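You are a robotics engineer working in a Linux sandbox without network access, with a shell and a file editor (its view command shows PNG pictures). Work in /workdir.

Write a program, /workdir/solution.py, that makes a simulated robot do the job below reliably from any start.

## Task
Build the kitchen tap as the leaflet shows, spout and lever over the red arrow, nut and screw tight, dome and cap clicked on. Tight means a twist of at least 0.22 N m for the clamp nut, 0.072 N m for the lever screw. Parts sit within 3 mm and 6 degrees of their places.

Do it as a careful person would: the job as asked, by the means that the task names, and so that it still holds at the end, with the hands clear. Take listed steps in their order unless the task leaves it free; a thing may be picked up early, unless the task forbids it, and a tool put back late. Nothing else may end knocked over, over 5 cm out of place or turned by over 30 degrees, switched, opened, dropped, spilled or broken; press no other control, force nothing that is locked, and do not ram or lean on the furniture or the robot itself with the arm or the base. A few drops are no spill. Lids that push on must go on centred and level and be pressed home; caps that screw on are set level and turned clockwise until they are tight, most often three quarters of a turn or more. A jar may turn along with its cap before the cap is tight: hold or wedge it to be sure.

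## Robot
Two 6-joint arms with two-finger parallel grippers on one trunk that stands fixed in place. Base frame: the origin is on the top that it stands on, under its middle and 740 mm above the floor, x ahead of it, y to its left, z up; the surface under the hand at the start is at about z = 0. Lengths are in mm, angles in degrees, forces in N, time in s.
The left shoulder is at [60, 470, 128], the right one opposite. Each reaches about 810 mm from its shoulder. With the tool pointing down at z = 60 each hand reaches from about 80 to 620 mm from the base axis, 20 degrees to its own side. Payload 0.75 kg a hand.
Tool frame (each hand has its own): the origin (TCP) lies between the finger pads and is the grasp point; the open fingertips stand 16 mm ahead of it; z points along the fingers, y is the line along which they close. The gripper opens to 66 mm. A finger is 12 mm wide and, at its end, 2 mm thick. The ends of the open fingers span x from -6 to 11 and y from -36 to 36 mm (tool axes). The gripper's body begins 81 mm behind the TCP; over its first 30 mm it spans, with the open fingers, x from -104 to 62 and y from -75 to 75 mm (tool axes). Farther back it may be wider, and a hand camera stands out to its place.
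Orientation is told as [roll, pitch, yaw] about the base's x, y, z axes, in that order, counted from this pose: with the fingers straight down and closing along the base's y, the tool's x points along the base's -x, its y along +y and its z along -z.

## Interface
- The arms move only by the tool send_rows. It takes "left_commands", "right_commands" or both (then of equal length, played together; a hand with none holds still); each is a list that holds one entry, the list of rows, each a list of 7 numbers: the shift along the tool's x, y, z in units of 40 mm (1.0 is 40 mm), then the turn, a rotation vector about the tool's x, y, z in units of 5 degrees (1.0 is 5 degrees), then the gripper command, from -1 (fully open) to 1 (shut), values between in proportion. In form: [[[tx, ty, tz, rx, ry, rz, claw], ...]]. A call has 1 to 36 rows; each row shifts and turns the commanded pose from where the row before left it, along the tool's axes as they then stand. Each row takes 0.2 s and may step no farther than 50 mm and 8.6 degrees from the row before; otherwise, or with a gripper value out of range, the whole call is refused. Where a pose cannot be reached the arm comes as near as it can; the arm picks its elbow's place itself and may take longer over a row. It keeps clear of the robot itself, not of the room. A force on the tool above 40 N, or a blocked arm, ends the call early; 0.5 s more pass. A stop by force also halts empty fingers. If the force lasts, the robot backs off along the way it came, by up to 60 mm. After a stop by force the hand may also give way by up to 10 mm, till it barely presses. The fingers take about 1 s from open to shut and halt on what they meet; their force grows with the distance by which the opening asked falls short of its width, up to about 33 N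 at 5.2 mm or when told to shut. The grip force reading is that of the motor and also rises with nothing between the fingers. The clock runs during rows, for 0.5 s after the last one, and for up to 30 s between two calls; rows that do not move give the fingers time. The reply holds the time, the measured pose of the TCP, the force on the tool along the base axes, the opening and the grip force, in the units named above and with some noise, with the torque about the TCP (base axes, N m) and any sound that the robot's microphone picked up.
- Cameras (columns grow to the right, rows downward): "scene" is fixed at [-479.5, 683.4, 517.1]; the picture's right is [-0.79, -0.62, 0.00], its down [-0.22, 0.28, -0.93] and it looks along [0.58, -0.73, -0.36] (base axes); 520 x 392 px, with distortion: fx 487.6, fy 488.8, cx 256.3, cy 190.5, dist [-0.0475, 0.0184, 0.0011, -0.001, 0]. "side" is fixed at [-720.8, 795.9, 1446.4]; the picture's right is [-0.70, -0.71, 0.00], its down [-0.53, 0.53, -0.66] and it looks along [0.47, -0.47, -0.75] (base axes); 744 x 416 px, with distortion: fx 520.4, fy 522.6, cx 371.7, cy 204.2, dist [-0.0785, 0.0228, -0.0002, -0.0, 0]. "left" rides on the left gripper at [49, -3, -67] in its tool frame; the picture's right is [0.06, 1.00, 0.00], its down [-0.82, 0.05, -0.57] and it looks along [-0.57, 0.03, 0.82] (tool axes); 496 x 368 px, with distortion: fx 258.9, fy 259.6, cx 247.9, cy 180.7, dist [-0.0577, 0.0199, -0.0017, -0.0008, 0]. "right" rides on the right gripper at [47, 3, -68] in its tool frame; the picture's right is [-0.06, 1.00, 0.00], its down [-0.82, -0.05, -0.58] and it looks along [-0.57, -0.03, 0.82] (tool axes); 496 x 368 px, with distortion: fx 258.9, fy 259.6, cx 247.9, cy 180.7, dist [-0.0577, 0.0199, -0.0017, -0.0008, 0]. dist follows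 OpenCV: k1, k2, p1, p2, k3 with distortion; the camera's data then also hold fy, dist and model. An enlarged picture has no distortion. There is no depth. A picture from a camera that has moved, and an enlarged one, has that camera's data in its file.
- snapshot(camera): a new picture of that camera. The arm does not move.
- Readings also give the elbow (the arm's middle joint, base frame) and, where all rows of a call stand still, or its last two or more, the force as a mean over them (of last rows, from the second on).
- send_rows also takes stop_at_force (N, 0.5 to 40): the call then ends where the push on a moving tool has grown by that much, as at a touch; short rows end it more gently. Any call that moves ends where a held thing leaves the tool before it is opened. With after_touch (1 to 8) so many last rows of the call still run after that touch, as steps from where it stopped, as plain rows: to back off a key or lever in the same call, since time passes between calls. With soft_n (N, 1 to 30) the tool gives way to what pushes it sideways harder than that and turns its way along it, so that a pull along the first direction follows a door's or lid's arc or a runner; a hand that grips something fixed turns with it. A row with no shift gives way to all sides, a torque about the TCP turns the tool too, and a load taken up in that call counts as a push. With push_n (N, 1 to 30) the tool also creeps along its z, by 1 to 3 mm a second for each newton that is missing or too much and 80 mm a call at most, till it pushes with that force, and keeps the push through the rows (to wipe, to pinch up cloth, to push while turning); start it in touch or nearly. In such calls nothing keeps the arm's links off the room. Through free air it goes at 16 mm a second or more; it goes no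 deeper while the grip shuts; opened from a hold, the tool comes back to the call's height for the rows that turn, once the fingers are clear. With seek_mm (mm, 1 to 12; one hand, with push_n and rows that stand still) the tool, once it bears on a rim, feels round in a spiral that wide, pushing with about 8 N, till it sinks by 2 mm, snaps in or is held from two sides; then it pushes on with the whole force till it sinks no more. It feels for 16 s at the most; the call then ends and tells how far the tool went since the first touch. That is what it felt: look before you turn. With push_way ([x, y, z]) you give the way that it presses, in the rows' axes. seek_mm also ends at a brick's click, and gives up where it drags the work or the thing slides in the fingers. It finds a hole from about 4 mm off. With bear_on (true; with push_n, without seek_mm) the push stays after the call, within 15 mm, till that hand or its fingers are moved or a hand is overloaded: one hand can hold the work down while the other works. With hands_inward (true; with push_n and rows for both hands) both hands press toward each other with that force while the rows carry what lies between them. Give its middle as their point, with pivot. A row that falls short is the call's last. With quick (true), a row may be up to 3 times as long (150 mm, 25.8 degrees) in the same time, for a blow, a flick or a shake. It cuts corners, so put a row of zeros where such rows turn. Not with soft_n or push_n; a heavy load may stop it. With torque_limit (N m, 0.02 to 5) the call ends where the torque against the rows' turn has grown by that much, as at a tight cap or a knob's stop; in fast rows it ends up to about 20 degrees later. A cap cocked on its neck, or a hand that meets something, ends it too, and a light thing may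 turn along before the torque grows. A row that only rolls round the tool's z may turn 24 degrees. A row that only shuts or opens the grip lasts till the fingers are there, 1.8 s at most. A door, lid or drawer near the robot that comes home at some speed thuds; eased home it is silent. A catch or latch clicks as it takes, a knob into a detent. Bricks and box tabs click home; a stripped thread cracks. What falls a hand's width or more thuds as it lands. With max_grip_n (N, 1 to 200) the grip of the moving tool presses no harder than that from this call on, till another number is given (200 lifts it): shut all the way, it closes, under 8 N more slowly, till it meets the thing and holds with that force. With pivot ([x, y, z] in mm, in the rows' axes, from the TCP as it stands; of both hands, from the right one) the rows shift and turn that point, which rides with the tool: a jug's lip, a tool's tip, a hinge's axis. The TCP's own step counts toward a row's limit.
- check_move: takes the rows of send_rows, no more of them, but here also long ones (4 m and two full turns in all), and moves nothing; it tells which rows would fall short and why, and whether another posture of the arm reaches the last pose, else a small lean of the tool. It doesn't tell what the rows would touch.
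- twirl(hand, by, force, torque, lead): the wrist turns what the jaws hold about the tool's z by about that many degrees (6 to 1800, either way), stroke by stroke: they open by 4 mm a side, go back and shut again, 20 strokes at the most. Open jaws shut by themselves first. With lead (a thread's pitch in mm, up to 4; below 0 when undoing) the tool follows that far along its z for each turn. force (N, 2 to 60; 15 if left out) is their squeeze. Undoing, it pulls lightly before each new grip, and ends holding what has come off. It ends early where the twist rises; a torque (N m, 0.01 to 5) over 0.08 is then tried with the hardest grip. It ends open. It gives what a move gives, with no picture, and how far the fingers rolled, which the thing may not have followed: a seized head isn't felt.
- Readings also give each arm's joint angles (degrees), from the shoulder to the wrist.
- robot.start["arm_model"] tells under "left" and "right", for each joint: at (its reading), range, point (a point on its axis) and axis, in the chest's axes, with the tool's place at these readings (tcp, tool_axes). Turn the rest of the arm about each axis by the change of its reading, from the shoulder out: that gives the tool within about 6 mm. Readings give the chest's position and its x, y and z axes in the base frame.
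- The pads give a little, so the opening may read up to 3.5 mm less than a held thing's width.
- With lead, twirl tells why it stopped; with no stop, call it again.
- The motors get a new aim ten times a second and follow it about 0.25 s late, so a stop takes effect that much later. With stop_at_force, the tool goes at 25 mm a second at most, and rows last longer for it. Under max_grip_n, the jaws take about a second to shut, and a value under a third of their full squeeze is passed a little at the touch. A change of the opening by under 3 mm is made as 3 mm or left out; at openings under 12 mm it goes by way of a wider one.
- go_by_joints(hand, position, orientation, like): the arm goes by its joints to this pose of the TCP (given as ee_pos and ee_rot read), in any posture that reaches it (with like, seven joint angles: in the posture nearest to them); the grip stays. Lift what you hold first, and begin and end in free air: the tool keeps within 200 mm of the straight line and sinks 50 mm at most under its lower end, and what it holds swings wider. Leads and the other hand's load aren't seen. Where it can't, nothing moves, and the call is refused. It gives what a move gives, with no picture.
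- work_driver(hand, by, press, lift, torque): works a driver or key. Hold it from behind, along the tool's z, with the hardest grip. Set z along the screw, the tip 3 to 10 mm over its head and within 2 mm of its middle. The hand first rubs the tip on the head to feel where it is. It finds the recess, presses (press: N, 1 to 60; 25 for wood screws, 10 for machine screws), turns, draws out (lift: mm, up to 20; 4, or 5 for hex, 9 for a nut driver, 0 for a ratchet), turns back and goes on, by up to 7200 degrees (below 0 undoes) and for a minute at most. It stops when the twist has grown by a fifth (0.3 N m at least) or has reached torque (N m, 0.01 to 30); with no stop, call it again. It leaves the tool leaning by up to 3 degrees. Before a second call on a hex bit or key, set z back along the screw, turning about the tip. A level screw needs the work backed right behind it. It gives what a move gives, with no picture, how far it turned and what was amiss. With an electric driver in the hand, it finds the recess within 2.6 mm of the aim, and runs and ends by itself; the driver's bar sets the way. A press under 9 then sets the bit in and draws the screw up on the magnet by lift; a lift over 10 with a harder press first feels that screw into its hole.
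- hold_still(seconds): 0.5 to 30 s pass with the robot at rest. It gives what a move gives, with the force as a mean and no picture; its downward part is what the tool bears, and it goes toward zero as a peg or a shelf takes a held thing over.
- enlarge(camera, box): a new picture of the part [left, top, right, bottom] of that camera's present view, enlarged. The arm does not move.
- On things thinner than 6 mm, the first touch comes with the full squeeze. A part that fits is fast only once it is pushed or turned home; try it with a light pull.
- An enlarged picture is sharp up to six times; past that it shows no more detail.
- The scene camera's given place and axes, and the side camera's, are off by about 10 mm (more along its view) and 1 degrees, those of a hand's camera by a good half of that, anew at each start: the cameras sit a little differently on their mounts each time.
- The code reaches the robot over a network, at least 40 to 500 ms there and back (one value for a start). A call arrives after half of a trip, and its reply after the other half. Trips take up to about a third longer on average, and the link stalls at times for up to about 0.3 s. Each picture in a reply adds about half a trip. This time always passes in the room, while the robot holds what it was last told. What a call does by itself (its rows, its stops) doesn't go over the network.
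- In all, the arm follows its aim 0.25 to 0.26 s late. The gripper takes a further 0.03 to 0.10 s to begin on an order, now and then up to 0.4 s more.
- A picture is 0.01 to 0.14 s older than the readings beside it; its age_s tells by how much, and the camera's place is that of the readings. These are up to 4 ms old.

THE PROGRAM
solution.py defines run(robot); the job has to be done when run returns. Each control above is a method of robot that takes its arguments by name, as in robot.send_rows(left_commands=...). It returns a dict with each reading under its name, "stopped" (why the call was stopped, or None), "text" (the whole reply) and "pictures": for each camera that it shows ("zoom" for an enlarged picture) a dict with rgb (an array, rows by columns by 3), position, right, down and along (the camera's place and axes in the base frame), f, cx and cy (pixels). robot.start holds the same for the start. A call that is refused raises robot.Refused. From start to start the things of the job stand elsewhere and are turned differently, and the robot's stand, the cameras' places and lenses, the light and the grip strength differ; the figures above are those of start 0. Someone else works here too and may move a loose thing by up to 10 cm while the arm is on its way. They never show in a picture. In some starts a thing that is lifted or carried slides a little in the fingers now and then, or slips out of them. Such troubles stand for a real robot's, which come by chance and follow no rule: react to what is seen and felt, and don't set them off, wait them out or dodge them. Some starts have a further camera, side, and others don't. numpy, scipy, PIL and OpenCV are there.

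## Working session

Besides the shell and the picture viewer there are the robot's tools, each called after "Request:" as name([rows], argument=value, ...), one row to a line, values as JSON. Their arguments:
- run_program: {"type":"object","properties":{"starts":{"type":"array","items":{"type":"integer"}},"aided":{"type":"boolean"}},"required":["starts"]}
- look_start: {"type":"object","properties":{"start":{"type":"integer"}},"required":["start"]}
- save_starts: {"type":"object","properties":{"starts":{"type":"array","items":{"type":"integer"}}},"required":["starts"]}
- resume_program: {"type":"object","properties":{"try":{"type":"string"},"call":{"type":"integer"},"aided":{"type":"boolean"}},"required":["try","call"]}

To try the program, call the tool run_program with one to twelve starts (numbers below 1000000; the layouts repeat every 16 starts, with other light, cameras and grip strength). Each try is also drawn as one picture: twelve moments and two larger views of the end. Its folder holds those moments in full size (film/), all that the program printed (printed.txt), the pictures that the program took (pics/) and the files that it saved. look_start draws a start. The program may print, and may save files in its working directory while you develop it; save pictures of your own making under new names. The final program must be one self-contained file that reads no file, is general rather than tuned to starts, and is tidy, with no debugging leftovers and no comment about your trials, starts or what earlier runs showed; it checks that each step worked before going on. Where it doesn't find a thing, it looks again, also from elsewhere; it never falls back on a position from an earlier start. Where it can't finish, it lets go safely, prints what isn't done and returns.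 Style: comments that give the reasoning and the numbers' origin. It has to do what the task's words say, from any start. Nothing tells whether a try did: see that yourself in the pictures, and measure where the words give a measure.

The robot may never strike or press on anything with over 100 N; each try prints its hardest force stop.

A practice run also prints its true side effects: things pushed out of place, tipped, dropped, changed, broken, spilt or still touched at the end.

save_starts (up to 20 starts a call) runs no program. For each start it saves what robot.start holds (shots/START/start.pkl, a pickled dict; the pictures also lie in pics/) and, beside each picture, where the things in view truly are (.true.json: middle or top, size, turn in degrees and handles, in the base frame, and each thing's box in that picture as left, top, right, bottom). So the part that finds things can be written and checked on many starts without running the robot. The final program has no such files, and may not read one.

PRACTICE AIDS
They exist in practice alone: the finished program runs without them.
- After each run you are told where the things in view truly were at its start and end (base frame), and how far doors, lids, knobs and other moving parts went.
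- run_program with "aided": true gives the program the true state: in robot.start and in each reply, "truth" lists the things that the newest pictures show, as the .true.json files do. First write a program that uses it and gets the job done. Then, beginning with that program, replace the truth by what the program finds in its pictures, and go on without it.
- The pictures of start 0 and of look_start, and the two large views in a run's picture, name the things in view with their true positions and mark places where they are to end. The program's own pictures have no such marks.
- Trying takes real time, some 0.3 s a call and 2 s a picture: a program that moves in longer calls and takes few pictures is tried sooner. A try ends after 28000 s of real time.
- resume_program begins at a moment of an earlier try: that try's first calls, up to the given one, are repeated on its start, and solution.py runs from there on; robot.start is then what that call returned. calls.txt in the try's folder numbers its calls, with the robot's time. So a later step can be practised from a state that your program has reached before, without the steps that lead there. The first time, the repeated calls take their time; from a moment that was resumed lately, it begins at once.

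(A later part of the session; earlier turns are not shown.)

```bash
cd /workdir && cat src/90_job.py
```

```text
# ---------------------------------------------------------------- building the tap

# Tightening: the torque that the task asks, the grip for running the thread down, which slips before
# it can strip it, the thread's pitch, and the fingertips' height over the part's origin.
Thread = collections.namedtuple("Thread", "torque squeeze pitch tips")
THREADS = {NUT: Thread(0.22, 12, 1.5, 5), SCREW: Thread(0.072, 25, 0.8, 0.8)}
WRIST_FRICTION = 0.025  # what the wrist reads while it turns freely
PUSH_HOME = 31  # push fits take up to 25 N, and friction adds to the reading
# Where the fingertips press a part down: how far apart they are, and the height of its top face there.
SHOULDERS = {BASE_RING: (48, 10), SPOUT: (46, 48), SLIP_RING: (46, 5), CARTRIDGE: (17, 48), DOME: (36, 24),
             LEVER: (16, 18), CAP: (0, 10.5)}
# Where the fingertips go to swing a part: just under the middle of the spout's tube, and of the lever's bar.
HANDLES = {SPOUT: (120, 0, 52), LEVER: (62, 0, 7)}


class Job(Handling):
    """Puts the parts on in order, and checks each before the next."""

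    def __init__(self, robot):
        super().__init__(robot)
        self.done, self.twists, self.faults = [], {}, []
        self.trouble = None  # the failure that has yet to be recovered from

    def need(self, part):
        if not self.locate(part):
            raise Trouble(f"the {part.name} is nowhere to be seen")

    def clear_away(self, part):
        self.need(part)
        self.bring(part)

    def in_the_way(self, part):
        """Whether the tap, once built as far as this part, would keep both hands from it."""
        later = self.room(part, before(part))
        return part in self.places and not any(self.grips(arm, part, self.places[part], later, False) for arm in self.arms)

    def fetch(self, part):
        self.need(part)
        for _ in range(3):
            grip = self.fitting_grip(part, self.places[part], self.room(part))
            if grip is not None:
                return self.take(self.fitter, part, grip)
            self.bring(part)
        raise Trouble(f"the {part.name} cannot be taken in the way that it has to go on")

    def put_on(self, part):
        arm, top, foot = self.fitter, self.level_with_top(part), Z * part.corners[:, 2].min()

        def lower(height, step, force):
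            arm.sink(at(height), apply(arm.held, foot), step, force)
            return (arm.tool @ arm.held)[2, 3] - height

        def at(height):
            return shift(aside + Z * (height - part.seat)) @ goals[0] @ inv(arm.held)

        for miss in (0, 0, 0.8, -0.8, 0, 1.5, -1.5):  # a single camera is least sure of distance
            aside, goals = np.zeros(3), self.ways_home(part, arm.held)
            if not goals:
                raise Trouble(f"the {part.name} cannot go on as it is held")
            self.hover(arm, at(top - 10), 24)
            sure = self.check_hold(arm)
            arm.settle(at(top + 9), apply(arm.held, foot), across=1.0, tries=5)
            if not (self.check_hold(arm) or sure):
                raise Trouble(f"the {part.name} sits askew in the fingers")
            sight = unit(apply(arm.tool @ arm.held, foot) - (arm.tool @ arm.mount)[:3, 3])
            aside = miss * unit(sight * [1, 1, 0]) + self.hole_offset(part)
            arm.heard = ""
            if top > part.entry + 10:
                lower(part.entry + 7, 4, TOUCH)
            if lower(part.entry - 5, 0.9 if part is SCREW else 1.5, TOUCH) < 3 or part is CAP:
                break
            height = (arm.tool @ arm.held)[2, 3]
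            if part is SCREW and height > part.entry + 1:
                # Its tip is on the lever now, which tells where on the line of sight it is.
                farther = np.clip((top - 0.8 - height) / min(sight[2], -0.3), -2, 2)
                arm.held = inv(arm.tool) @ shift(sight * farther) @ arm.tool @ arm.held
            arm.relax()
            arm.lift(top + 10 - height)
        else:
            raise Trouble(f"the {part.name} does not find its way on")
        force = PUSH_HOME if part is CARTRIDGE else TOUCH + 2
        lower(part.seat + 5, 2 if part is SCREW else 5, force)
        lower(part.seat - 2, 2, force)
        if part in (DOME, CAP):
            arm.press(apply(arm.held, foot), PUSH_HOME)
        self.let_go(arm, 20 if part in THREADS else 45)

    def hole_offset(self, part):
        """The lever has play on its stem, so its hole is looked for, in one picture with the screw."""
        if part is not SCREW:
            return np.zeros(3)
        view = self.fitter.look(self.home(SCREW)[:3, 3], 22)
        fit = fit_part(view, LEVER, [self.places[LEVER]], 3, [2, 2, 1, 1.5, 1.5, 1])
        offset = (apply(fit.pose, Z * (SCREW.seat - LEVER.seat)) - self.stand[:3, 3]) * [1, 1, 0]
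        return offset.clip(-2, 2) * (fit.share > 0.6)

    def straddle(self, part, T):
        """Bring the open fingers down round a part on the tap, unless they are there already.

        They must stay off the part's seat: drawn down on it by the thread, they rub and feign a twist.
        """
        arm, middle = self.fitter, TIP * Z

        def near(across, upright):
            move, twist = arm.miss(T, middle)
            return math.hypot(*move[:2]) < across and abs(move[2]) < upright and np.linalg.norm(twist) < 3

        arm.opening = self.opening_for(part)
        for attempt in range(4):
            if attempt or not near(4, 8):
                if apply(arm.tool, middle)[2] < T[2, 3]:
                    arm.lift(12)
                self.hover(arm, T, max(16, LEVER.entry + 24 - T[2, 3]))
                arm.settle(shift(Z * 16) @ T, middle, across=1.0, tries=6)
                arm.sink(shift(Z * 6) @ T, middle, 3, TOUCH)
            arm.poise(T, middle)
            if near(1.8, 2.5):
                return
        raise Trouble(f"the fingers do not get round the {part.name}")

    def tighten(self, part):
        """Turn the nut or the screw in strokes of the wrist. Returns the twist that it bore in the end."""
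        arm, thread = self.fitter, THREADS[part]
        flats, proud = heading(self.places[part]), self.places[part][2, 3] - part.seat
        starts = [shift(apply(self.home(part), Z * thread.tips)) @ attitude(flats + yaw) @ shift((-OFF_AXIS, 0, -TIP[2]))
                  for yaw in range(0, 360, part.period or 5)]
        start = max((T for T in starts if arm.solve(T, 6) is not None), key=lambda T: arm.solve(T)[5], default=None)
        if start is None:
            raise Trouble(f"the {part.name} is out of reach")
        stiff, pulls, missed = False, [], 0
        for _ in range(40):  # the screw needs eight strokes of 300 degrees, and then a few pulls
            self.straddle(part, shift(Z * max(0, proud - 1.5)) @ start)
            wound = arm.aim[5]
            arm.grip(0, max_grip_n=200 if stiff else thread.squeeze)
            too_high = apply(arm.tool, TIP * Z)[2] > part.seat + max(0, proud) + thread.tips + 1.5
            missed = missed + 1 if too_high or abs(arm.width - part.span) > 3.5 else 0
            if missed > 4:
                raise Trouble(f"the {part.name} is not between the fingers")
            if stiff and not missed:
                twist = self.pull_tight(thread.torque)
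                stiff = twist > 0.75 * thread.torque
                pulls += [twist] * bool(stiff)
            elif not missed:
                stopped = arm.roll(wound + 140, 15, torque_limit=0.8 * thread.torque)
                proud -= thread.pitch * (wound - arm.q[5]) / 360
                stiff = stopped or arm.twist > thread.torque or proud < -1.5
                pulls = pulls if wound - arm.q[5] < 120 else []  # if it ran on that far, it had only seemed tight
            lost = arm.width < part.span - 3.5
            arm.grip(self.opening_for(part), max_grip_n=200)
            if lost:  # fingers that snap off the head can turn it back a little
                pulls = pulls[:2]
                arm.lift(15)
            # The less the twist is over what is asked, the more pulls it takes to be sure of it.
            elif len(pulls) > 1 and max(pulls[1:]) > (1.65 - 0.1 * len(pulls)) * thread.torque:
                arm.lift(45)
                return max(pulls[1:])
            arm.roll(arm.aim[5] - wound)
        raise Trouble(f"the {part.name} turns but does not get tight")

    def pull_tight(self, torque):
        """Turn on in small steps. Returns the twist reached, or 0 if the thread still runs freely.

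        On the screw the fingers slip, and bite best as the head's corners pass, so this goes on for 60 degrees.
        """
        arm, felt, best = self.fitter, [], 0
        began = arm.tool[:3, 3]
        while len(felt) < 40 and best <= 1.45 * torque and np.linalg.norm(arm.tool[:3, 3] - began) < 3:
            arm.roll(1.5)
            felt.append(arm.twist - WRIST_FRICTION)
            best = max(best, np.mean(felt[-5:]) - 0.04 / math.sqrt(len(felt[-5:])))  # less twice the noise
            if len(felt) > 15 and best < 0.4 * torque:
                return 0
        return best

    def feel_screw(self):
        """The screw's pose on the tap, by a touch on its head; in pictures its mirror image misleads."""
        arm, head = self.fitter, SCREW.corners[:, 2].max()
        grip = shift(Z * head) @ DOWN @ shift(-TIP)
        arm.opening = 0
        for goal in self.ways_home(SCREW, inv(grip))[:1]:
            self.hover(arm, goal @ grip, 24)
            arm.settle(shift(Z * 12) @ goal @ grip, across=1.0, tries=6)
            proud = arm.sink(shift(-4 * Z) @ goal @ grip, TIP, 1.0, TOUCH + 1) - 3.2  # the pads give 0.8 mm
            arm.relax()
            arm.lift(30)
            if proud > -2:
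                self.places[SCREW] = shift(Z * proud) @ self.home(SCREW)
                return shift(Z * proud)
        self.lose(SCREW, "is not in the lever")

    def tamp(self, part):
        """Press a part home with the fingertips on its top."""
        arm, (arm.opening, height) = self.fitter, SHOULDERS[part]
        for yaw in part.yaws:
            grip = shift(Z * height) @ attitude(yaw) @ shift(-TIP)
            for goal in self.ways_home(part, inv(grip))[:1]:
                above = max(self.level_with_top(part) - height, self.places[part][2, 3]) - part.seat
                above += 28 if part is CARTRIDGE else 10  # clear of its stem
                self.hover(arm, goal @ grip, above + 10)
                arm.settle(shift(Z * above) @ goal @ grip, across=0.8, tries=6)
                arm.sink(shift(-2 * Z) @ goal @ grip, TIP, 2.5, 2 * TOUCH)
                arm.press(TIP, PUSH_HOME + 3)
                arm.relax()
                return arm.lift(above + 30)
        raise Trouble(f"the {part.name} is out of reach")

    def align(self, part, angle):
        """Turn a part on the tap clockwise by a few degrees."""
        arm, T = self.fitter, self.places[part]
        grips = self.grips(arm, part, T, self.room(part, at_tap=True), True)
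        if not grips:
            raise Trouble(f"the {part.name} is out of reach")
        arm.opening = self.opening_for(part)
        self.hover(arm, T @ grips[0], HOVER)
        self.close_on(arm, part, grips[0])
        goal = arm.q[5] - angle
        for _ in range(4):
            arm.roll(np.clip(arm.q[5] - goal, -4, 4))
            if abs(arm.q[5] - goal) < 0.4 or abs(arm.twist) > 0.3:
                break
        self.let_go(arm)

    def measure(self, part):
        """Look at the tap from the side, where heights show, for the part's pose on it."""
        if part is SCREW:
            return self.feel_screw()
        arm, home = self.fitter, self.home(part)
        arm.opening = FULL_OPENING
        for q in itertools.islice(self.clear_viewpoints(arm, home[:3, 3], (200,), (-25,)), 0, 9, 4):
            self.travel(arm, q)
            fit = fit_on_tap(arm.look(apply(home, part.corners), 12), part, home)
            if fit.share > 0.4 and fit.pose[2, 3] > part.seat - 3:  # any lower, it is the part beneath
                self.places[part] = same_way(part, fit.pose, home)
                return inv(home) @ self.places[part]
        self.lose(part, "is not on the tap")

    def bearing(self, part):
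        """How far the spout or the lever points off the arrow. From the side, a finger would hide the spout."""
        if part is LEVER:
            return heading(self.measure(LEVER))
        home = self.home(SPOUT)
        for slant in (0, -12, 12):
            if arm := self.face(apply(home, HANDLES[SPOUT]), (240, 290), [PLUMB + slant]):
                T = aimed(arm.look(apply(home, HANDLES[SPOUT]), 95), home, 45)
                if T is not None:
                    self.places[SPOUT] = T
                    return heading(inv(home) @ T)
        raise Trouble("the spout does not show over the arrow")

    def point(self, part):
        """Swing the spout or the lever over the arrow, by shutting the fingers gently round it there."""
        arm = self.fitter
        for attempt in range(8):
            off = self.bearing(part)
            if abs(off) < min(3 + attempt / 2, 5):  # the task allows 6 degrees
                return
            T = self.home(part) @ turn(Z * (off - np.clip(off, -8, 8)))  # the open fingers span 10 each way
            room, grip = self.room(part), shift(HANDLES[part]) @ DOWN @ shift(-TIP)
            ways = [(room.gap(arm, q, FULL_OPENING), yaw) for yaw in (0, 180)
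                    if (q := arm.solve(T @ grip @ turn(Z * yaw), 6)) is not None]
            if not ways or max(ways)[0] < 2:
                break
            arm.opening, T = FULL_OPENING, T @ grip @ turn(Z * max(ways)[1])
            self.hover(arm, T, HOVER)
            arm.settle(shift(Z * 26) @ T, across=1.0, tries=6)
            if arm.sink(T, TIP, 4, TOUCH) < 3:
                arm.grip(0, rest=10, max_grip_n=10)
            arm.relax()
            arm.grip(FULL_OPENING, max_grip_n=200)
            arm.lift(HOVER)
        raise Trouble(f"the {part.name} does not stay over the arrow")

    def install(self, part):
        """Put a part on, unless it is there, and work on it till it is seen to be home."""
        arm = self.fitter
        if not self.on_tap(part):
            self.fetch(part)
            self.put_on(part)
        elif part in THREADS:
            self.measure(part)
        if part in THREADS:
            self.twists[part] = self.tighten(part)
        for attempt in range(5):
            off = self.measure(part)
            if off[2, 3] < 1.5 and (arm.clicked or part not in (DOME, CAP) or attempt > 1):  # the task allows 3 mm
                return
            if part in THREADS:
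                break
            if part in (CARTRIDGE, LEVER) and abs(heading(off)) > 3 and attempt % 2 == 0:  # its key or square binds
                self.align(part, heading(off))
            else:
                self.tamp(part)
        raise Trouble(f"the {part.name} does not go home")

    def recover(self):
        """After trouble: empty hands go up and open; what is still held goes back on the bench."""
        for arm in self.arms:
            if arm.part and not arm.holding:
                self.last_seen[arm.part], arm.part = arm.tool[:3, 3], None
            if arm is self.busy and arm.tool[2, 3] < 220:
                arm.relax()
                if not arm.part:
                    arm.grip(arm.width + 10, max_grip_n=200)
                arm.lift(50)
            if arm.part:
                self.put_aside(arm)

    def persist(self, step, *arguments, tries=10):
        """Take a step till it works out, setting the hands right after each failure."""
        for self.failures in range(tries):
            try:
                if self.trouble:
                    self.recover()
                    self.trouble = None
                return step(*arguments)
            except Trouble as trouble:
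                self.trouble = trouble
        raise self.trouble

    def try_to(self, step, *arguments, tries):
        """Like persist, but a failure is only noted for the report."""
        try:
            self.persist(step, *arguments, tries=tries)
        except (Trouble, self.robot.Refused) as trouble:
            self.faults.append(str(trouble))

    def build(self):
        self.persist(self.get_bearings, tries=2)
        self.persist(self.survey, tries=3)
        self.persist(self.calibrate, self.other(self.fitter), (190, 230), (0, 15, 30), 3)
        self.persist(self.calibrate, self.fitter, (170, 200), (-30, -12, 6, 24), 6)
        for part in filter(self.in_the_way, PARTS):
            with contextlib.suppress(Trouble):  # it gets another chance when its turn comes
                self.persist(self.clear_away, part, tries=6)
        for part in PARTS:
            self.persist(self.install, part)
            self.done.append(part)
            if part is SPOUT:
                with contextlib.suppress(Trouble):  # it swivels, and is checked again at the end
                    self.persist(self.point, SPOUT, tries=2)
        for part in HANDLES:  # tightening may have dragged them round
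            self.try_to(self.point, part, tries=2)

    def stand_back(self):
        for arm in self.arms:
            self.park(arm)


def run(robot):
    job = Job(robot)
    job.try_to(job.build, tries=1)
    job.try_to(job.stand_back, tries=4)
    faults = job.faults + [f"the {part.name} is not fitted" for part in PARTS if part not in job.done]
    faults += [f"the {part.name} bore only {twist:.3f} N m before the fingers slipped"
               for part, twist in job.twists.items() if twist < THREADS[part].torque]
    print("Not done: " + "; ".join(faults) if faults else "The tap is built.")
```

```bash
cd /workdir && cat src/00_head.py src/10_geometry.py src/20_chain.py src/30_arm.py
```

```text
"""Builds the kitchen tap."""
import collections
import contextlib
import copy
import functools
import itertools
import math

import cv2
import numpy as np
from scipy import ndimage
from scipy.spatial import cKDTree
from scipy.spatial.transform import Rotation


# ---------------------------------------------------------------- geometry
# Poses are 4x4 matrices, lengths mm, angles degrees.

X, Y, Z = np.eye(3)


def unit(v):
    return v / np.maximum(np.linalg.norm(v, axis=-1, keepdims=True), 1e-9)


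def wrap(angle, period=360):
    return (angle + period / 2) % period - period / 2


def rot(vector):
    return cv2.Rodrigues(np.radians(np.asarray(vector, float)))[0]


def rotvec(matrix):
    sine = (matrix[[2, 0, 1], [1, 2, 0]] - matrix[[1, 2, 0], [2, 0, 1]]) / 2
    size = max(math.sqrt(sine @ sine), 1e-12)
    return sine / size * math.degrees(math.atan2(size, (matrix[:3, :3].trace() - 1) / 2))


def pose(rotation=np.eye(3), place=(0, 0, 0)):
    result = np.eye(4)
    result[:3, :3], result[:3, 3] = rotation, place
    return result


def shift(place):
    return pose(place=place)


def turn(vector):
    return pose(rot(vector))


def inv(T):
    return pose(T[:3, :3].T, -T[:3, :3].T @ T[:3, 3])


def apply(T, points):
    return np.asarray(points, float) @ T[:3, :3].T + T[:3, 3]


def from_six(six):
    return pose(rot(six[:3]), six[3:])


def to_six(T):
    return np.r_[rotvec(T), T[:3, 3]]


def heading(T):
    return math.degrees(math.atan2(T[1, 0], T[0, 0]))


def lean(T):
    return math.degrees(math.acos(np.clip(T[2, 2], -1, 1)))


def compass(angles):
    a = np.radians(angles)
    return np.stack([np.cos(a), np.sin(a), np.zeros_like(a)], -1)


def cross(a, b):
    """np.cross for single vectors, without its overhead."""
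    return np.array([a[1] * b[2] - a[2] * b[1], a[2] * b[0] - a[0] * b[2], a[0] * b[1] - a[1] * b[0]])


def swing(axis, a, b):
    """The angle about an axis that takes a towards b."""
    return math.degrees(math.atan2(axis @ cross(a, b), a @ b - (a @ axis) * (b @ axis)))


def jacobian(function, x, step=1e-3):
    value = function(x)
    return value, np.array([(function(x + e * step) - value) / step for e in np.eye(len(x))]).T


DOWN = turn(180 * Y)  # the tool's orientation at roll, pitch, yaw = 0


class Trouble(Exception):
    """A step did not work out; its caller may try again in another way."""


# ---------------------------------------------------------------- kinematics

JOINTS = [0, 1, 3, 4, 5, 6]  # the third of the seven reported angles is a dummy


class Chain:
    """An arm as its motors report it: waist, shoulder, elbow and a spherical wrist."""

    def __init__(self, start, side):
        model = start["arm_model"][side]
        chest = pose(np.array(start["chest axes"]).T, start["chest position"])
        self.home = np.array(model["at"])[JOINTS]
        self.low, self.high = np.array(model["range"])[JOINTS].T
        self.points = apply(chest, np.array(model["point"])[JOINTS])
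        self.axes = unit(np.array(model["axis"])[JOINTS] @ chest[:3, :3].T)
        tool = chest @ pose(np.array(model["tool_axes"]).T, model["tcp"])
        self.tool = pose(Rotation.from_matrix(tool[:3, :3]).as_matrix(), tool[:3, 3])
        self.shoulder = self.points[1]
        self.wrist_in_tool = apply(inv(self.tool), self.points[4])

    def links(self, q):
        """How each link has moved since the start."""
        moved, result = np.eye(4), []
        for axis, point, angle in zip(self.axes, self.points, q - self.home):
            R = rot(axis * angle)
            moved = moved @ pose(R, point - R @ point)
            result.append(moved)
        return result

    def forward(self, q):
        return self.links(q)[-1] @ self.tool

    def inverse(self, T):
        """Joint angles for a pose, elbow up and wrist unflipped; None beyond reach."""
        a = self.axes
        upper, fore = self.points[2] - self.shoulder, self.points[4] - self.points[2]
        wrist = apply(T, self.wrist_in_tool) - self.shoulder
        bend = (wrist @ wrist - upper @ upper - fore @ fore) / (2 * math.sqrt((upper @ upper) * (fore @ fore)))
        if abs(bend) > 1:
            return None
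        d = np.zeros(6)
        d[0] = swing(a[0], upper + fore, wrist)
        d[2] = math.degrees(math.acos(bend)) - swing(a[2], upper, fore)
        waist, elbow = rot(a[0] * d[0]), rot(a[2] * d[2])
        d[1] = swing(a[1], upper + elbow @ fore, waist.T @ wrist)
        rest = (waist @ rot(a[1] * d[1]) @ elbow).T @ T[:3, :3] @ self.tool[:3, :3].T
        d[4] = math.degrees(math.acos(np.clip(a[3] @ rest @ self.tool[:3, 2], -1, 1)))
        at_home = swing(a[4], a[3], self.tool[:3, 2])
        d[4] = math.copysign(d[4], at_home) - at_home
        pitch = rot(a[4] * d[4])
        d[3] = swing(a[3], pitch @ a[5], rest @ a[5])
        d[5] = swing(a[5], a[4], (rot(a[3] * d[3]) @ pitch).T @ rest @ a[4])
        return wrap(self.home + d)

    def allows(self, q, spare=3.0):
        """Inside the joint ranges, and off the straight elbow (11 degrees) and the straight wrist."""
        return (q is not None and (q > self.low + spare).all() and (q < self.high - spare).all()
                and q[2] > 18 and q[4] > 14)


# ---------------------------------------------------------------- one arm

# What the readings do not know: the base's tilt and shift, the six joints' zero errors, and the
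# camera's tilt and shift on its mount. These are their likely sizes, from the robot's description.
ERROR_SPREAD = np.array([0.6] * 3 + [4.0] * 3 + [1.2, 1.0, 1.0, 3.0, 2.5, 3.0] + [0.6] * 3 + [6, 6, 12])
FULL_OPENING = 66.0
SHOULDER = np.eye(6)[1]
TOUCH = 6.5  # friction alone makes Fz read up to 4 N while the hand sinks
TIP = np.array([3.7, 0, 15.8])  # midway between the fingertips, which end a little off the tool's axis


def camera_pose(picture):
    axes = np.array([picture["right"], picture["down"], picture["along"]]).T
    return pose(Rotation.from_matrix(axes).as_matrix(), picture["position"])


class Arm:
    """Moves one arm by true poses. q holds the joint angles as read, aim those commanded."""

    def __init__(self, robot, side):
        self.robot, self.side = robot, side
        self.chain = Chain(robot.start, side)
        self.lens = robot.start["pictures"][side]
        self.told_mount = inv(self.chain.tool) @ camera_pose(self.lens)
        self.set_errors(np.zeros(len(ERROR_SPREAD)))
        self.heard, self.slipped = "", False
        self.read(robot.start)
        self.aim, self.slack = self.q.copy(), True  # slack: the shoulder may be anywhere in its play
        self.opening = FULL_OPENING
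        self.part, self.held = None, None  # what is in the fingers, and its pose in the tool's frame

    def set_errors(self, errors):
        self.errors = errors
        self.base = shift(self.chain.shoulder) @ from_six(errors[:6]) @ shift(-self.chain.shoulder)
        self.zeros = errors[6:12]
        self.mount = self.told_mount @ from_six(errors[12:])

    def tool_at(self, q):
        return self.base @ self.chain.forward(q + self.zeros)

    @property
    def tool(self):
        return self.tool_at(self.q)

    @property
    def clicked(self):
        return "snap" in self.heard or "click" in self.heard

    @property
    def holding(self):
        return self.part is not None and not self.slipped and abs(self.width + 1 - self.part.span) < 4

    @property
    def twist(self):
        """The torque against a clockwise turn. About the tool's own axis, only the last joint's friction shows."""
        return -self.moment @ self.chain.forward(self.q)[:3, 2]

    def solve(self, T, spare=3.0):
        """Joint readings at which the tool truly has this pose, or None."""
        q = self.chain.inverse(inv(self.base) @ T)
        q = None if q is None else q - self.zeros
        return q if self.chain.allows(q, spare) else None

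    def joints_from(self, told):
        """Poses are reported finer than joint angles, except where the elbow is nearly straight."""
        q = self.chain.inverse(told)
        return q if q is not None and np.abs(q - self.q).max() < 3 else self.q

    def joints_of(self, picture):
        return self.joints_from(camera_pose(picture) @ inv(self.told_mount))

    def read(self, reply):
        side = self.side
        self.q = np.array(reply[side + "_joint angles"])[JOINTS]
        attitude = Rotation.from_euler("xyz", reply[side + "_ee_rot"], degrees=True).as_matrix()
        self.q = self.joints_from(pose(attitude, reply[side + "_ee_pos"]) @ DOWN)
        self.force = np.array(reply.get(side + "_mean force", reply[side + "_force"]))
        self.moment = np.array(reply[side + "_moment"])
        self.width = reply[side + "_width"]
        self.heard += reply.get("heard", "")

    def steps(self, path):
        poses = [self.chain.forward(q) for q in path]
        return np.array([to_six(inv(a) @ b) for a, b in zip(poses, poses[1:])])

    def send(self, aims, speed=40.0, rest=0, **options):
        """Command a line of joint angles at so many mm a row. Returns why it ended early, or None."""
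        path = [self.aim]
        for aim in aims:
            last = path[-1]
            turns, shifts = np.linalg.norm(self.steps(np.linspace(last, aim, 9)).reshape(8, 2, 3), axis=2).max(0) * 8
            size = max(shifts, 5.5 * turns, 5.5 * np.abs(aim - last).max())
            count = max(1, math.ceil(size / speed))  # 40 mm go with 7.3 degrees, under a row's 50 and 8.6
            path += list(np.linspace(last, aim, count + 1)[1:])
        return self.play(self.steps(path + [path[-1]] * rest), path[-1], **options)

    def play(self, steps, aim, **options):
        self.slack = True
        claw = 1 - 2 * self.opening / FULL_OPENING
        rows = [np.r_[step[3:] / 40, step[:3] / 5, claw].tolist() for step in steps]
        for first in range(0, len(rows), 36):
            reply = self.robot.send_rows(**{self.side + "_commands": [rows[first:first + 36]]}, **options)
            self.read(reply)
            why = reply["stopped"] or ("out of reach" if "out of reach" in reply["text"] else None)
            if why:
                self.aim = self.q.copy()  # the robot does the same
                self.slipped |= "left the tool" in why
                return why
        self.aim = aim
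        return None

    def roll(self, angle, step=20, **options):
        """Turn the last joint alone, clockwise as seen along the fingers; its reading then falls."""
        count = max(1, math.ceil(abs(angle) / step))
        return self.play([np.r_[0, 0, angle / count, 0, 0, 0]] * count, self.aim - np.eye(6)[5] * angle, **options)

    def hoist(self, q):
        """A command that leaves the tool no lower than q has it, whichever way the shoulder came."""
        return q - SHOULDER * math.hypot(*(apply(self.tool_at(q), self.chain.wrist_in_tool) - self.chain.shoulder)[:2]) / 200

    def follow(self, path):
        """Go through these joint angles, in free air."""
        why = self.send([self.hoist(q) for q in path], 28 if self.part else 40)
        if why:
            raise Trouble(f"the {self.side} arm was stopped on its way: {why}")

    def levers(self, point):
        """How the tool turns and a point of it moves for a degree of each joint."""
        at, columns = apply(self.tool, point), []
        for link, axis, on_axis in zip(self.chain.links(self.q + self.zeros), self.chain.axes, self.chain.points):
            axis = (self.base @ link)[:3, :3] @ axis
            columns.append(np.r_[axis, np.radians(cross(axis, at - apply(self.base @ link, on_axis)))])
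        return np.array(columns).T

    def change_for(self, move, twist=(0, 0, 0), point=TIP):
        """The change of joint angles that shifts a point of the tool and turns the tool about it."""
        at = apply(self.tool, point)
        now, then = (self.chain.inverse(inv(self.base) @ T @ self.tool)
                     for T in (np.eye(4), shift(at + move) @ turn(twist) @ shift(-at)))
        if now is None or then is None:
            raise Trouble(f"the {self.side} arm is at the end of its reach")
        return wrap(then - now)

    def but_shoulder(self, change, point):
        """The change of the other joints that comes nearest to doing the same."""
        levers = self.levers(point) * np.c_[[1, 1, 1, 2, 2, 0.5]]
        return np.insert(np.linalg.lstsq(np.delete(levers, 1, 1), levers @ change, rcond=None)[0], 1, 0)

    def nudge(self, move, twist=(0, 0, 0), point=TIP, speed=6.0):
        """A fine move that never takes the shoulder back.

        On the forward side of its play the shoulder's friction bears a push; on the other side
        it gives way at once and tilts the tool.
        """
        change = self.change_for(move, twist, point)
        if change[1] < 0:
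            change = self.but_shoulder(change, point)
        if self.slack:
            change[1] += max(0, self.q[1] - self.aim[1] - 0.4)
        why = self.send([self.aim + change], speed)
        self.slack = False
        return why

    def miss(self, T, point=TIP):
        return apply(T, point) - apply(self.tool, point), rotvec(T @ inv(self.tool))

    def settle(self, T, point=TIP, across=0.5, upright=2.0, tries=14):
        """Come down on a pose from above, till a point of the tool is within so many mm of its place."""
        for _ in range(tries):
            move, twist = self.miss(T, point)
            if math.hypot(*move[:2]) < across and move[2] > -upright and np.linalg.norm(twist) < 0.6 + across / 2:
                return True
            gain = 0.8 if move[2] < -8 else 0.55
            move[2] = min(0, move[2] + 1.2)  # the arm creeps on by that much
            if self.nudge(move * gain, twist * gain, point) or self.force[2] > 2 * TOUCH:
                raise Trouble(f"the {self.side} hand met something on its way down")
        return False

    def sink(self, T, point, step, force):
        """Lower a point of the tool onto its place in T, or till Fz reads that force. Returns the mm left."""
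        behind = 0.0
        while True:
            move, twist = self.miss(T, point)
            if move[2] > -0.5 or self.force[2] > force or behind > 4 + force / 2:
                return -move[2]
            down = min(step, 0.3 - move[2])
            aside = (move - move.clip(-0.2, 0.2)).clip(-1.2, 1.2) / 2  # a stuck joint that is pushed on jumps
            if self.nudge(np.r_[aside[:2], -down], twist.clip(-1, 1) * 0.3, point):
                return -self.miss(T, point)[0][2]
            behind = max(0.0, 0.9 * behind + down - (self.miss(T, point)[0][2] - move[2]))

    def press(self, point, force):
        """Bear straight down till Fz reads that force. Shoulder and elbow give about 0.25 degrees per N m."""
        for _ in range(12):
            if self.force[2] > force - 1 or self.clicked:
                break
            torques = -np.degrees(self.levers(point)[5]) / 1000 * min(6, force - self.force[2])
            if self.send([self.aim + torques * [0, 0.12, 0.25, 0, 0, 0]], 4):
                break

    def relax(self):
        """Stop pushing; otherwise the hand would plunge as the fingers open."""
        self.send([self.q - 0.6 * SHOULDER], 6)

    def poise(self, T, point):
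        """Bring a point of the tool to rest at its place in T, from a few mm off.

        In the middle of its play the shoulder does not creep. The elbow still sticks and slips,
        so the place has to hold for two calls running.
        """
        self.send([np.where(SHOULDER, (self.q + self.hoist(self.q)) / 2, self.aim)], 12)
        was_there = False
        for _ in range(18):
            move = self.miss(T, point)[0]
            if move[2] < 0 and self.force[2] > TOUCH:
                move[2] = 0
            there = math.hypot(*move[:2]) < 1.2 and abs(move[2]) < 0.8
            if there and was_there:
                break
            step, was_there = (move / 2).clip(-1, 1) * (not there), there
            self.send([self.aim + self.but_shoulder(self.change_for(step, point=point), point)], 6)

    def lift(self, rise):
        path = raised(self, self.q, self.tool[2, 3] + rise, 12)
        return self.send([self.hoist(q) for q in path[1:]], 14)

    def grip(self, opening, rest=3, **options):
        self.opening = float(np.clip(opening, 0, FULL_OPENING))
        self.send([], rest=rest, **options)

    def resync(self):
        """After the robot's own routines the command is unknown; only this call sets it outright."""
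        aim = self.q - 0.6 * SHOULDER
        T = self.chain.forward(aim)
        attitude = Rotation.from_matrix((T @ DOWN)[:3, :3]).as_euler("xyz", degrees=True)
        with contextlib.suppress(self.robot.Refused):
            self.read(self.robot.go_by_joints(hand=self.side, position=T[:3, 3].tolist(), orientation=attitude.tolist(),
                                              like=np.insert(aim, 2, 0).tolist()))
            self.aim = aim

    def picture(self, low, high):
        """An enlarged picture of the view between two corners, given as shares of its size."""
        box = np.round(np.array([low, high]) * self.lens["rgb"].shape[1::-1]).astype(int)
        return View(self, self.robot.enlarge(camera=self.side, box=box.ravel().tolist())["pictures"]["zoom"])

    def look(self, points, margin=10.0):
        """A picture enlarged on these points, with a margin in mm."""
        size = np.array(self.lens["rgb"].shape[1::-1])
        seen = apply(inv(self.tool @ self.mount), np.atleast_2d(points))
        depth = np.maximum(seen[:, 2:], 20)
        flat = seen[:, :2] / depth
        flat = flat * (1 + self.lens["dist"][0] * np.minimum((flat ** 2).sum(1, keepdims=True), 1))
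        at, pad = [self.lens["cx"], self.lens["cy"]] + self.lens["f"] * flat, self.lens["f"] * margin / depth
        low, high = ((at - pad).min(0) / size).clip(0, 1), ((at + pad).max(0) / size).clip(0, 1)
        half = max((high - low).max(), 1 / 6) / 2  # no detail is gained past six times
        middle = np.clip((low + high) / 2, half, 1 - half)
        return self.picture(middle - half, middle + half)
```

```bash
cd /workdir && cat src/80_handling.py src/75_survey.py
```

```text
# ---------------------------------------------------------------- taking parts and putting them down

HOVER = 45  # from this far above its grip, the hand's camera sees a part whole, above the fingers
OFF_AXIS = 1.0  # what gets turned is held this near the wrist's axis, just inside the fingertips' edge
HELD = np.array([4, 4, 4, 2, 2, 2])  # how far a part may settle in the fingers: degrees, then mm


def grip_on(part, yaw, pitch):
    """The tool's pose in the part's frame."""
    aside = OFF_AXIS if part in (NUT, SCREW) else TIP[0]
    return shift(Z * part.waist) @ attitude(yaw, pitch) @ shift((-aside, 0, part.bite - TIP[2]))


def pitches_for(part, T, to_fit):
    """How the fingers may slant against the axis of a part that lies at T."""
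    if lean(T) > 45:  # to stand it upright, the hand leans one way at the bench and the other way at the tap
        return (-42, -47) if to_fit else np.array([0, 12, -12, 24, -24, 36, -36]) - lean(T)
    return (0, 12, -12, 24, -24) if not to_fit else (0, 10, -10) if part is SPOUT else (0,)


class Handling(Survey):
    """Chooses grips, and takes parts and puts them down."""

    def __init__(self, robot):
        super().__init__(robot)
        self.failures, self.dice = 0, np.random.default_rng(0)

    def ranked(self, options):
        """Options by their cost, which counts for less after each failure, so that others get their turn."""
        costs = [cost + self.dice.uniform(0, 4 * max(0, self.failures - 1)) for cost, _ in options]
        return [options[k][1] for k in np.argsort(costs, kind="stable")]

    def opening_for(self, part):
        return min(FULL_OPENING, part.span + 16)

    def grips(self, arm, part, T, room, to_fit):
        """The ways in which an arm can take a part lying at T, the roomiest first."""
        turns = list(itertools.product(part.yaws, pitches_for(part, T, to_fit)))
        if part is SCREW and not to_fit:
            turns += [(yaw + 180, -pitch) for yaw, pitch in turns]
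        options = []
        for yaw, pitch in turns:
            grip = grip_on(part, yaw, pitch)
            path = [arm.solve(shift(Z * rise) @ T @ grip, spare=5) for rise in (0, 20, HOVER)]
            if all(q is not None and abs(q[3]) < 80 for q in path):
                gap = min(room.gap(arm, q, self.opening_for(part), bench=False) for q in path)
                if gap > 1:
                    slant = 4 * abs(pitch) if to_fit else lean(T @ grip @ DOWN)
                    awkward = slant / 4 + 30 * abs((T @ grip)[2, 1]) + max(0, 40 - path[-1][2]) / 4
                    options.append((awkward + effort(arm.q, path[-1]) / 2 - min(gap, 14), grip))
        return self.ranked(options)

    def ways_to(self, arm, part, held, T, rise, period, room):
        """Poses like T, but for turns that don't matter, to which the arm can lower a part that it holds so."""
        options = []
        for yaw in range(0, 360, period or 15):
            goal = shift(T[:3, 3]) @ turn(Z * yaw) @ pose(T[:3, :3])
            path = [arm.solve(shift(Z * height) @ goal @ inv(held), spare=6) for height in (0, rise)]
            if all(q is not None and abs(q[3]) < 80 for q in path):
                load = load_of(part, held) if T[2, 3] < SLAB_TOP else None
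                gap = min(room.gap(arm, q, self.opening_for(part), load, bench=False) for q in path)
                if gap > 6:
                    awkward = abs(path[0][5]) / 30 + abs(path[0][3]) / 15 + max(0, 45 - path[-1][2]) / 4
                    options.append((awkward - min(gap, 20), goal))
        return self.ranked(options)

    def level_with_top(self, part):
        """The part's height when its underside is level with the top of the tap as built before it."""
        tops = [other.seat + other.corners[:, 2].max() for other in before(part) if other is not SPOUT]
        return max(tops + [BODY_TOP]) - part.corners[:, 2].min()

    def ways_home(self, part, held):
        rise = self.level_with_top(part) + 10 - part.seat
        return self.ways_to(self.fitter, part, held, self.home(part), rise, part.period, self.room(part, at_tap=True))

    def fitting_grip(self, part, T, room):
        """A grip by which the part can go straight from T onto the tap, or None."""
        grips = self.grips(self.fitter, part, T, room, True)[:8]
        return next((grip for grip in grips if self.ways_home(part, inv(grip))), None)

    def free_spots(self, arm, room, later):
        """Bare places on the bench that this arm shares with the fitting one, the roomiest first."""
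        spots = grid(np.arange(90, 560, 10), np.arange(-400, 400, 10), 0)
        far = np.max([np.linalg.norm((spots - a.chain.shoulder)[:, :2], axis=1) for a in (arm, self.fitter)], 0)
        spots, far = spots[(far > 200) & (far < 570)], far[(far > 200) & (far < 570)]
        worth = sum(r.distance(spots + Z * 10, 60) + r.distance(spots + Z * 130, 110) / 2 for r in (room, later))
        worth -= far.clip(480) / 3 + np.linalg.norm(spots - self.stand[:3, 3], axis=1) / 20
        while len(spots):
            best = spots[worth.argmax()]
            yield best
            apart = np.linalg.norm(spots - best, axis=1) > 35
            spots, worth = spots[apart], worth[apart]

    def staging_place(self, arm, part, held):
        """Where an arm that holds the part so can leave it for the fitting arm, or None."""
        room, later = self.room(part), self.room(part, before(part))
        for spot in itertools.islice(self.free_spots(arm, room, later), 12):
            goals = self.ways_to(arm, part, held, shift(spot) @ part.rests[0], HOVER, 0, room)
            for goal in goals[:1 if len(part.yaws) > 6 else None]:
                if self.fitting_grip(part, goal, later) is not None:
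                    return goal
        return None

    def put_aside(self, arm):
        """Put what an arm holds back on the bench; if it cannot lie as it should, then just as it hangs."""
        part, room = arm.part, self.room()
        if (goal := self.staging_place(arm, part, arm.held)) is not None:
            return self.set_down(arm, goal)
        hanging = pose((DOWN @ arm.held)[:3, :3])
        hanging[2, 3] = -apply(hanging, part.corners)[:, 2].min()
        for rest, spot in itertools.product((part.rests[0], hanging), self.free_spots(arm, room, room)):
            for goal in self.ways_to(arm, part, arm.held, shift(spot) @ rest, HOVER, 0, room):
                return self.set_down(arm, goal)
        raise Trouble(f"there is no place to put the {part.name} down")

    def plan_to_bring(self, part):
        T, room = self.places[part], self.room(part)
        for arm in self.nearest(T[:3, 3]):
            for grip in self.grips(arm, part, T, room, False)[:5]:
                if (goal := self.staging_place(arm, part, inv(grip))) is not None:
                    return arm, grip, goal
        raise Trouble(f"the {part.name} lies where neither hand can take it")

    def bring(self, part):
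        """Move a part to where the fitting arm can take it in the way that it has to go on."""
        arm, grip, goal = self.plan_to_bring(part)
        self.take(arm, part, grip)
        self.set_down(arm, goal)

    def close_on(self, arm, part, grip):
        """Come down round a part from above it and shut the fingers."""
        T = self.places[part]
        arm.settle(shift(Z * min(part.corners[:, 2].max(), 48)) @ shift(Z * (8 - part.waist)) @ T @ grip, across=1.0)
        left = arm.sink(shift(Z * 0.5) @ T @ grip, TIP, 5, TOUCH)
        if left > part.bite:
            raise Trouble(f"the fingers do not get down round the {part.name}")
        arm.grip(0, max_grip_n=200)
        held = inv(arm.tool) @ self.places.pop(part)
        arm.part, arm.held, arm.slipped = part, shift(-Y * apply(held, Z * part.waist)[1]) @ held, False

    def take(self, arm, part, grip):
        arm.opening = self.opening_for(part)
        self.travel(arm, arm.solve(shift(Z * HOVER) @ self.places[part] @ grip))
        self.relook(arm, part)
        self.close_on(arm, part, grip)
        arm.lift(35)
        self.check_hold(arm)

    def check_hold(self, arm):
        """Measure how the part sits in the fingers; it may have slid or swung. Tells whether that showed."""
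        part, T = arm.part, arm.tool @ arm.held
        if not arm.holding:
            raise Trouble(f"the {part.name} is not in the fingers")
        view = arm.look(apply(T, part.corners), 8)
        fit = fit_part(view, part, [T], 6, HELD / (2.5 if part is SCREW else 1))
        if fit.share < 0.7 and part is not SCREW:  # a screw looks the same when it swings towards the camera
            pivot = arm.tool @ shift(apply(arm.held, Z * part.waist))
            guesses = [pivot @ turn(Y * angle) @ inv(pivot) @ T for angle in range(-40, 41, 8)]
            moved = fit_part(view, part, guesses, 12, HELD)
            fit = moved if moved.share > 0.6 and worth(moved) > 1.4 * worth(fit) else fit
        sure = fit.share > 0.5 and fit.count > 25
        if sure:
            was, now = (apply(P, Z * part.waist) - view.camera[:3, 3] for P in (T, fit.pose))
            back = (unit(now) * np.linalg.norm(was) - now) * (part is SCREW)  # too small to show its distance
            arm.held = inv(arm.tool) @ shift(back) @ same_way(part, fit.pose, T)
        return sure

    def let_go(self, arm, rise=45):
        part = arm.part
        self.places[part], arm.part = arm.tool @ arm.held, None
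        arm.relax()
        arm.grip(self.opening_for(part))
        arm.lift(rise)

    def set_down(self, arm, goal):
        part = arm.part
        self.hover(arm, goal @ inv(arm.held), 35)
        self.check_hold(arm)
        arm.settle(shift(Z * 5) @ goal @ inv(arm.held), arm.held[:3, 3], across=3)
        if arm.sink(shift(-Z) @ goal @ inv(arm.held), arm.held[:3, 3], 2, TOUCH - 1) > 8:
            self.clutter = np.vstack([self.clutter, goal[:3, 3]])  # something has been put there
            raise Trouble(f"the {part.name} does not get down to the bench")
        self.let_go(arm)
        self.places[part] = shift((self.places[part] - goal)[:3, 3] * [1, 1, 0]) @ goal

    def hover(self, arm, T, rise):
        """Go to above a pose, with the shoulder so far back that it need only come forward from there."""
        high, low = arm.solve(shift(Z * rise) @ T, 0), arm.solve(T, 0)
        if high is None or low is None:
            raise Trouble(f"the {arm.side} arm cannot get there")
        high[1] = min(high[1], low[1])
        self.travel(arm, high)


# ---------------------------------------------------------------- finding the parts

LYING = [0.7, 0.7, 10, 10, 10, 1.5]  # how far a part on the bench may be from a guess: degrees, then mm
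LEANING = [5, 5, 10, 10, 10, 3]


def same_way(part, T, like):
    """Of the poses in which the part looks the same as in T, the one turned most like the other."""
    angle = swing(T[:3, 2], T[:3, 0], like[:3, 0])
    return T @ turn(Z * (angle - (wrap(angle, part.period) if part.period else 0)))


def over(place, part, T):
    """A pose shifted level till the part's mark is over a place."""
    return shift((place - apply(T, part.mark)) * [1, 1, 0]) @ T


def fit_screw(view, guesses, reach):
    """A lying screw's edges mirror the bench, but its thread and facets stand out as a patch of fine detail."""
    view = view.reduced(guesses[0][:3, 3], SCREW.detail)
    overlay = Overlay(view, view.camera, SCREW.outline, view.fingers())
    span, shown = int(reach / SCREW.detail), 1 - overlay.hidden
    detail = cv2.GaussianBlur(((overlay.image - cv2.GaussianBlur(overlay.image, (0, 0), 1.2)) ** 2).sum(-1), (0, 0), 1)
    detail = np.pad(detail / (detail + 36 * max(0.1, np.median(detail))), span)
    likeness, best = 0, guesses[0]
    for T in guesses:
        drawn = view.mask_of([apply(overlay.to_camera @ T, solid) for solid in SCREW.solids])
        apart = cv2.distanceTransform(1 - drawn, cv2.DIST_L2, 3)
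        core, ground = (apart < 1.5) * shown, (np.abs(apart - 6) < 4) * shown
        if core.sum() > 400:  # a third of it
            x, y, w, h = cv2.boundingRect(core | ground)
            pattern = (core / core.sum() - ground / ground.sum())[y:y + h, x:x + w].astype(np.float32)
            votes = cv2.matchTemplate(detail[y:y + h + 2 * span, x:x + w + 2 * span], pattern, cv2.TM_CCORR)
            _, score, _, at = cv2.minMaxLoc(votes)
            if score > likeness:
                mark = apply(T, SCREW.mark)
                likeness, best = score, over(view.on_level(view.project(mark) + at - span, mark[2]), SCREW, T)
    fit = refine([overlay], best, best, [0.7, 0.7, 4, 0.5, 0.5, 0.5], (3, 2, 1.5))
    return fit._replace(share=min(1.4 * likeness, fit.share + 0.2))  # scaled to match the other parts' shares


def stripes(view, poses):
    """How plainly the spout's tube shows at each pose: its back mirrors the ceiling, its flanks the bench."""
    light, scores = np.where(view.fingers(SPOUT), np.nan, np.log(view.smooth()[..., 0] + 3)), []
    for T in poses:
        tube = T @ SPOUT.pieces[1].frame
        spine = apply(tube, grid(0, 0, np.arange(50, 170, 4)))
        sight = unit(view.camera[:3, 3] - spine)
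        back, aside = spine + 10 * unit(sight + Z), unit(np.cross(tube[:3, 2], sight))
        at = view.project(back[:, None] + aside[:, None] * np.arange(-11.5, 12)[:, None]).astype(np.float32)
        left, near, far, right = cv2.remap(light, at, None, cv2.INTER_LINEAR, borderValue=np.nan).reshape(-1, 4, 6).mean(2).T
        contrast = np.tanh(2 * (near - left)) + np.tanh(2 * (far - right))
        scores.append(np.nansum(contrast) / 2 / len(spine))
    return np.array(scores)


def swung(part, T, yaws):
    """The pose turned by each of these angles about the upright through the part's mark."""
    return [over(apply(T, part.mark), part, turn(Z * yaw) @ T) for yaw in yaws]


def aimed(view, T, reach):
    """The spout's pose, turned onto the stripe of its tube; the outline alone may settle on a highlight."""
    poses = swung(SPOUT, T, np.arange(-reach, reach + 0.1, 0.5))
    scores = stripes(view, poses)
    return poses[scores.argmax()] if scores.max() > 0.3 else None


def with_heading(view, part, T):
    """The pose, if the picture also shows which way the part points, or else None."""
    if part is SPOUT:
        return aimed(view, T, 15)
    if part is CARTRIDGE:
        poses = [T @ turn(Z * yaw) for yaw in range(0, 360, 90)]  # the stem is square
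        keys = [view.mask_of([apply(inv(view.camera) @ P, part.solids[-1])]) for P in poses]
        redness = np.array([(key * (np.log(view.smooth() + 3) @ RED)).sum() / (key.sum() + 1) for key in keys])
        return poses[redness.argmax()] if redness.max() > max(0, np.sort(redness)[-2]) + 0.2 else None
    if part is LEVER:
        counts = [fit_part(view, part, [T @ turn(Z * yaw)], 1, LYING).count for yaw in (0, 120, 240)]
        return T if counts[0] > max(counts[1:]) + 18 else None
    return T


def fit_lying(view, part, guesses):
    if part is SCREW:
        return fit_screw(view, guesses, 10)
    if part is SPOUT:
        guesses = [guesses[k] for k in np.argsort(-stripes(view, guesses))[:6]]
    fit = fit_part(view, part, guesses, 10, LYING)
    return max([fit] + [fit_part(view, part, [shift(Z * rise) @ fit.pose], 5, LYING) for rise in (-3, 3)], key=worth)


def fit_leaning(view, part, T):
    """The pose of a part that lies about as in T, but has one side up on something."""
    level = T[2, 3] - part.span * lean(T) / 115  # a part that tips on its rim rises by its radius times the angle
    tilts = [shift(Z * (level + part.span * angle / 115)) @ turn(compass(way) * angle)
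             for angle in (8, 16) for way in range(0, 360, 30)]
    guesses = [over(apply(T, part.mark), part, tilt @ turn(Z * heading(T))) for tilt in tilts]
    fit = max((fit_part(view, part, guesses[k::3], 15, LEANING) for k in range(3)), key=worth)
    return fit_part(view, part, [fit.pose @ turn(Z * yaw) for yaw in (0, -5, 5, -10, 10)], 3, LEANING)


def best_of(view, fits):
    """The part whose fit is best, and that fit. Parts are taken to lean only if none fits well as it is."""
    if max(fit.share for _, fit in fits) < 0.7:
        leaning = [(part, fit_leaning(view, part, fit.pose)) for part, fit in fits if part is not SCREW]
        fits = fits + [(part, fit) for part, fit in leaning if fit.share > 0.7]
    return max(fits, key=lambda item: item[1].share * (item[1].count > 20))


def identify(view, place, parts):
    """Which of these parts lies at a place, and how, or None. The rings are much alike, so the best match counts."""
    fits = []
    for part in parts:
        yaws = range(0, 360, 5) if part in (SPOUT, LEVER, SCREW) else range(0, part.period or 1, 10)
        guesses = [T for rest in part.rests for T in swung(part, over(place, part, shift(place) @ rest), yaws)]
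        fits.append((part, fit_lying(view, part, guesses)))
    part, fit = best_of(view, fits)
    return (part, fit.pose) if fit.share > 0.62 and fit.count > 20 else None


def extent(part):
    """How far round its mark a picture has to reach to tell what the part is and how it is turned."""
    return {SPOUT: 130, LEVER: 90, SCREW: 22}.get(part, 42)


class Survey(Cell):
    """Finds the parts: pictures from high up give leads, and a closer look settles each."""

    def __init__(self, robot):
        super().__init__(robot)
        self.bench_top = None  # where on the bench a part can lie
        self.first_seen = {}

    @property
    def fitter(self):
        """Only the nearer arm reaches the top of the tap with its fingers upright."""
        return self.nearest(self.stand[:3, 3])[0]

    def on_tap(self, part):
        T = self.places.get(part)
        return T is not None and np.linalg.norm((T - self.stand)[:2, 3]) < 5 and T[2, 3] > SLAB_TOP - 3

    def lose(self, part, why):
        self.last_seen[part] = self.places.pop(part)[:3, 3]
        raise Trouble(f"the {part.name} {why}")

    def map_bench(self):
        self.first_seen = self.places | self.first_seen
        known = [apply(T, solid) for part, T in self.first_seen.items() for solid in part.solids]
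        known += [apply(self.stand, piece.hull) for piece in (SLAB, BODY)]
        clutter, self.bench_top = map_clutter(self.overviews, known, self.body)
        rests = [np.r_[T[:2, 3], -3] for T in self.first_seen.values() if T[2, 3] > 9]  # hidden under raised parts
        self.clutter = np.vstack([clutter] + rests)

    def lead(self, part, places, tried):
        """The first of these places that is untried and has room for the part, or None."""
        room = self.room(clutter=part is SCREW)  # the larger parts count as clutter themselves till they are found
        for place in places:
            x, y, level = apply(inv(self.stand), place)
            if (self.bench_top[tuple(((place[:2] - BENCH_CORNER) / CUBE[:2]).astype(int))]
                    and SLAB.holds([(x, y, 1)])[0] == (level > 0) and math.hypot(x, y) > BODY_RADIUS + part.span / 2
                    and room.distance(place + grid(0, 0, np.arange(12, 61, 4))).min() > 10
                    and all(np.linalg.norm(place - other) > 12 for other in tried)):
                return place
        return None

    def inspect(self, place, sought):
        """Look closely at a place, from several sides if need be, and note whichever part lies there."""
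        misses = 0
        for slant in (0, -12, 10, -22, 20):
            distances = np.arange(170 + extent(sought), 420, 50)
            middle = place + Z * sought.mark.clip(0)
            if misses < 2 and (arm := self.face(middle, distances, [PLUMB + slant])):
                view = arm.look(middle, extent(sought))
                part, T = identify(view, place, [part for part in PARTS if not self.on_tap(part)]) or (None, None)
                if part is None:
                    misses += 1
                elif extent(part) != extent(sought):
                    sought = part
                elif (T := with_heading(view, part, T)) is not None:
                    self.places[part] = T
                    return

    def search(self, parts, views, tried, levels=(0,)):
        likely = {part: likely_places(views, part, levels) for part in parts if part not in self.places}
        for _ in range(4):
            leads = [(part, place) for part in likely
                     if part not in self.places and (place := self.lead(part, likely[part], tried)) is not None]
            for part, place in sorted(leads, key=lambda lead: -lead[1][1]):  # one arm's side, then the other's
                if part not in self.places and all(np.linalg.norm(place - other) > 12 for other in tried):
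                    tried.append(place)
                    self.last_seen.setdefault(part, place)
                    self.inspect(place, part)
        if self.places.keys() - self.first_seen.keys() - {SCREW}:
            self.map_bench()

    def locate(self, part):
        """If a part is missing, look where it last was, then round the tap, then over all the bench."""
        near, tap = self.last_seen.get(part, self.stand[:3, 3])[:2], self.stand[:2, 3]
        around, tried = 130 * compass(np.arange(45, 360, 90))[:, :2], []
        for spots in ([near], near + around, tap + around, LOOKOUTS, LOOKOUTS * [1, 1.3] + [-60, 0]):
            if part not in self.places:
                self.search([part], self.scan(spots), tried, (0, SLAB_TOP))
        return part in self.places

    def survey(self):
        large = [part for part in PARTS if part is not SCREW]
        self.map_bench()
        self.search(large, self.details, [])
        for part in large:
            self.locate(part)
        # From above, anything may be as tall as the driver; views from the side tell its true height.
        tall = self.clutter[(self.clutter[:, 2] == 10 * CUBE[2]) & (np.abs(self.clutter[:, 1]) < 440)]
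        for _ in range(3):
            if len(tall):
                same = np.linalg.norm(tall - tall[np.abs(tall[:, 1]).argmin()], axis=1) < 140
                middle, tall = tall[same].mean(0), tall[~same]
                self.overviews += self.tour(self.nearest(middle)[0], middle, (260, 330), (-15, 5), 4)
        self.map_bench()
        self.search([SCREW], self.details, [])
        self.locate(SCREW)

    def relook(self, arm, part):
        """Fit a part afresh from where the arm is."""
        T = self.places[part]
        view = arm.look(apply(T, part.corners), 10)
        yaws = (0, -5, 5, -10, 10, -15, 15) if part.period or part is SCREW else (0,)
        _, fit = best_of(view, [(part, fit_lying(view, part, swung(part, T, yaws)))])
        if fit.share < 0.5:
            self.lose(part, "is not where it was")
        self.places[part] = same_way(part, fit.pose, T)
        if np.linalg.norm(rotvec(inv(T) @ self.places[part])) > 10:
            raise Trouble(f"the {part.name} has turned")
```

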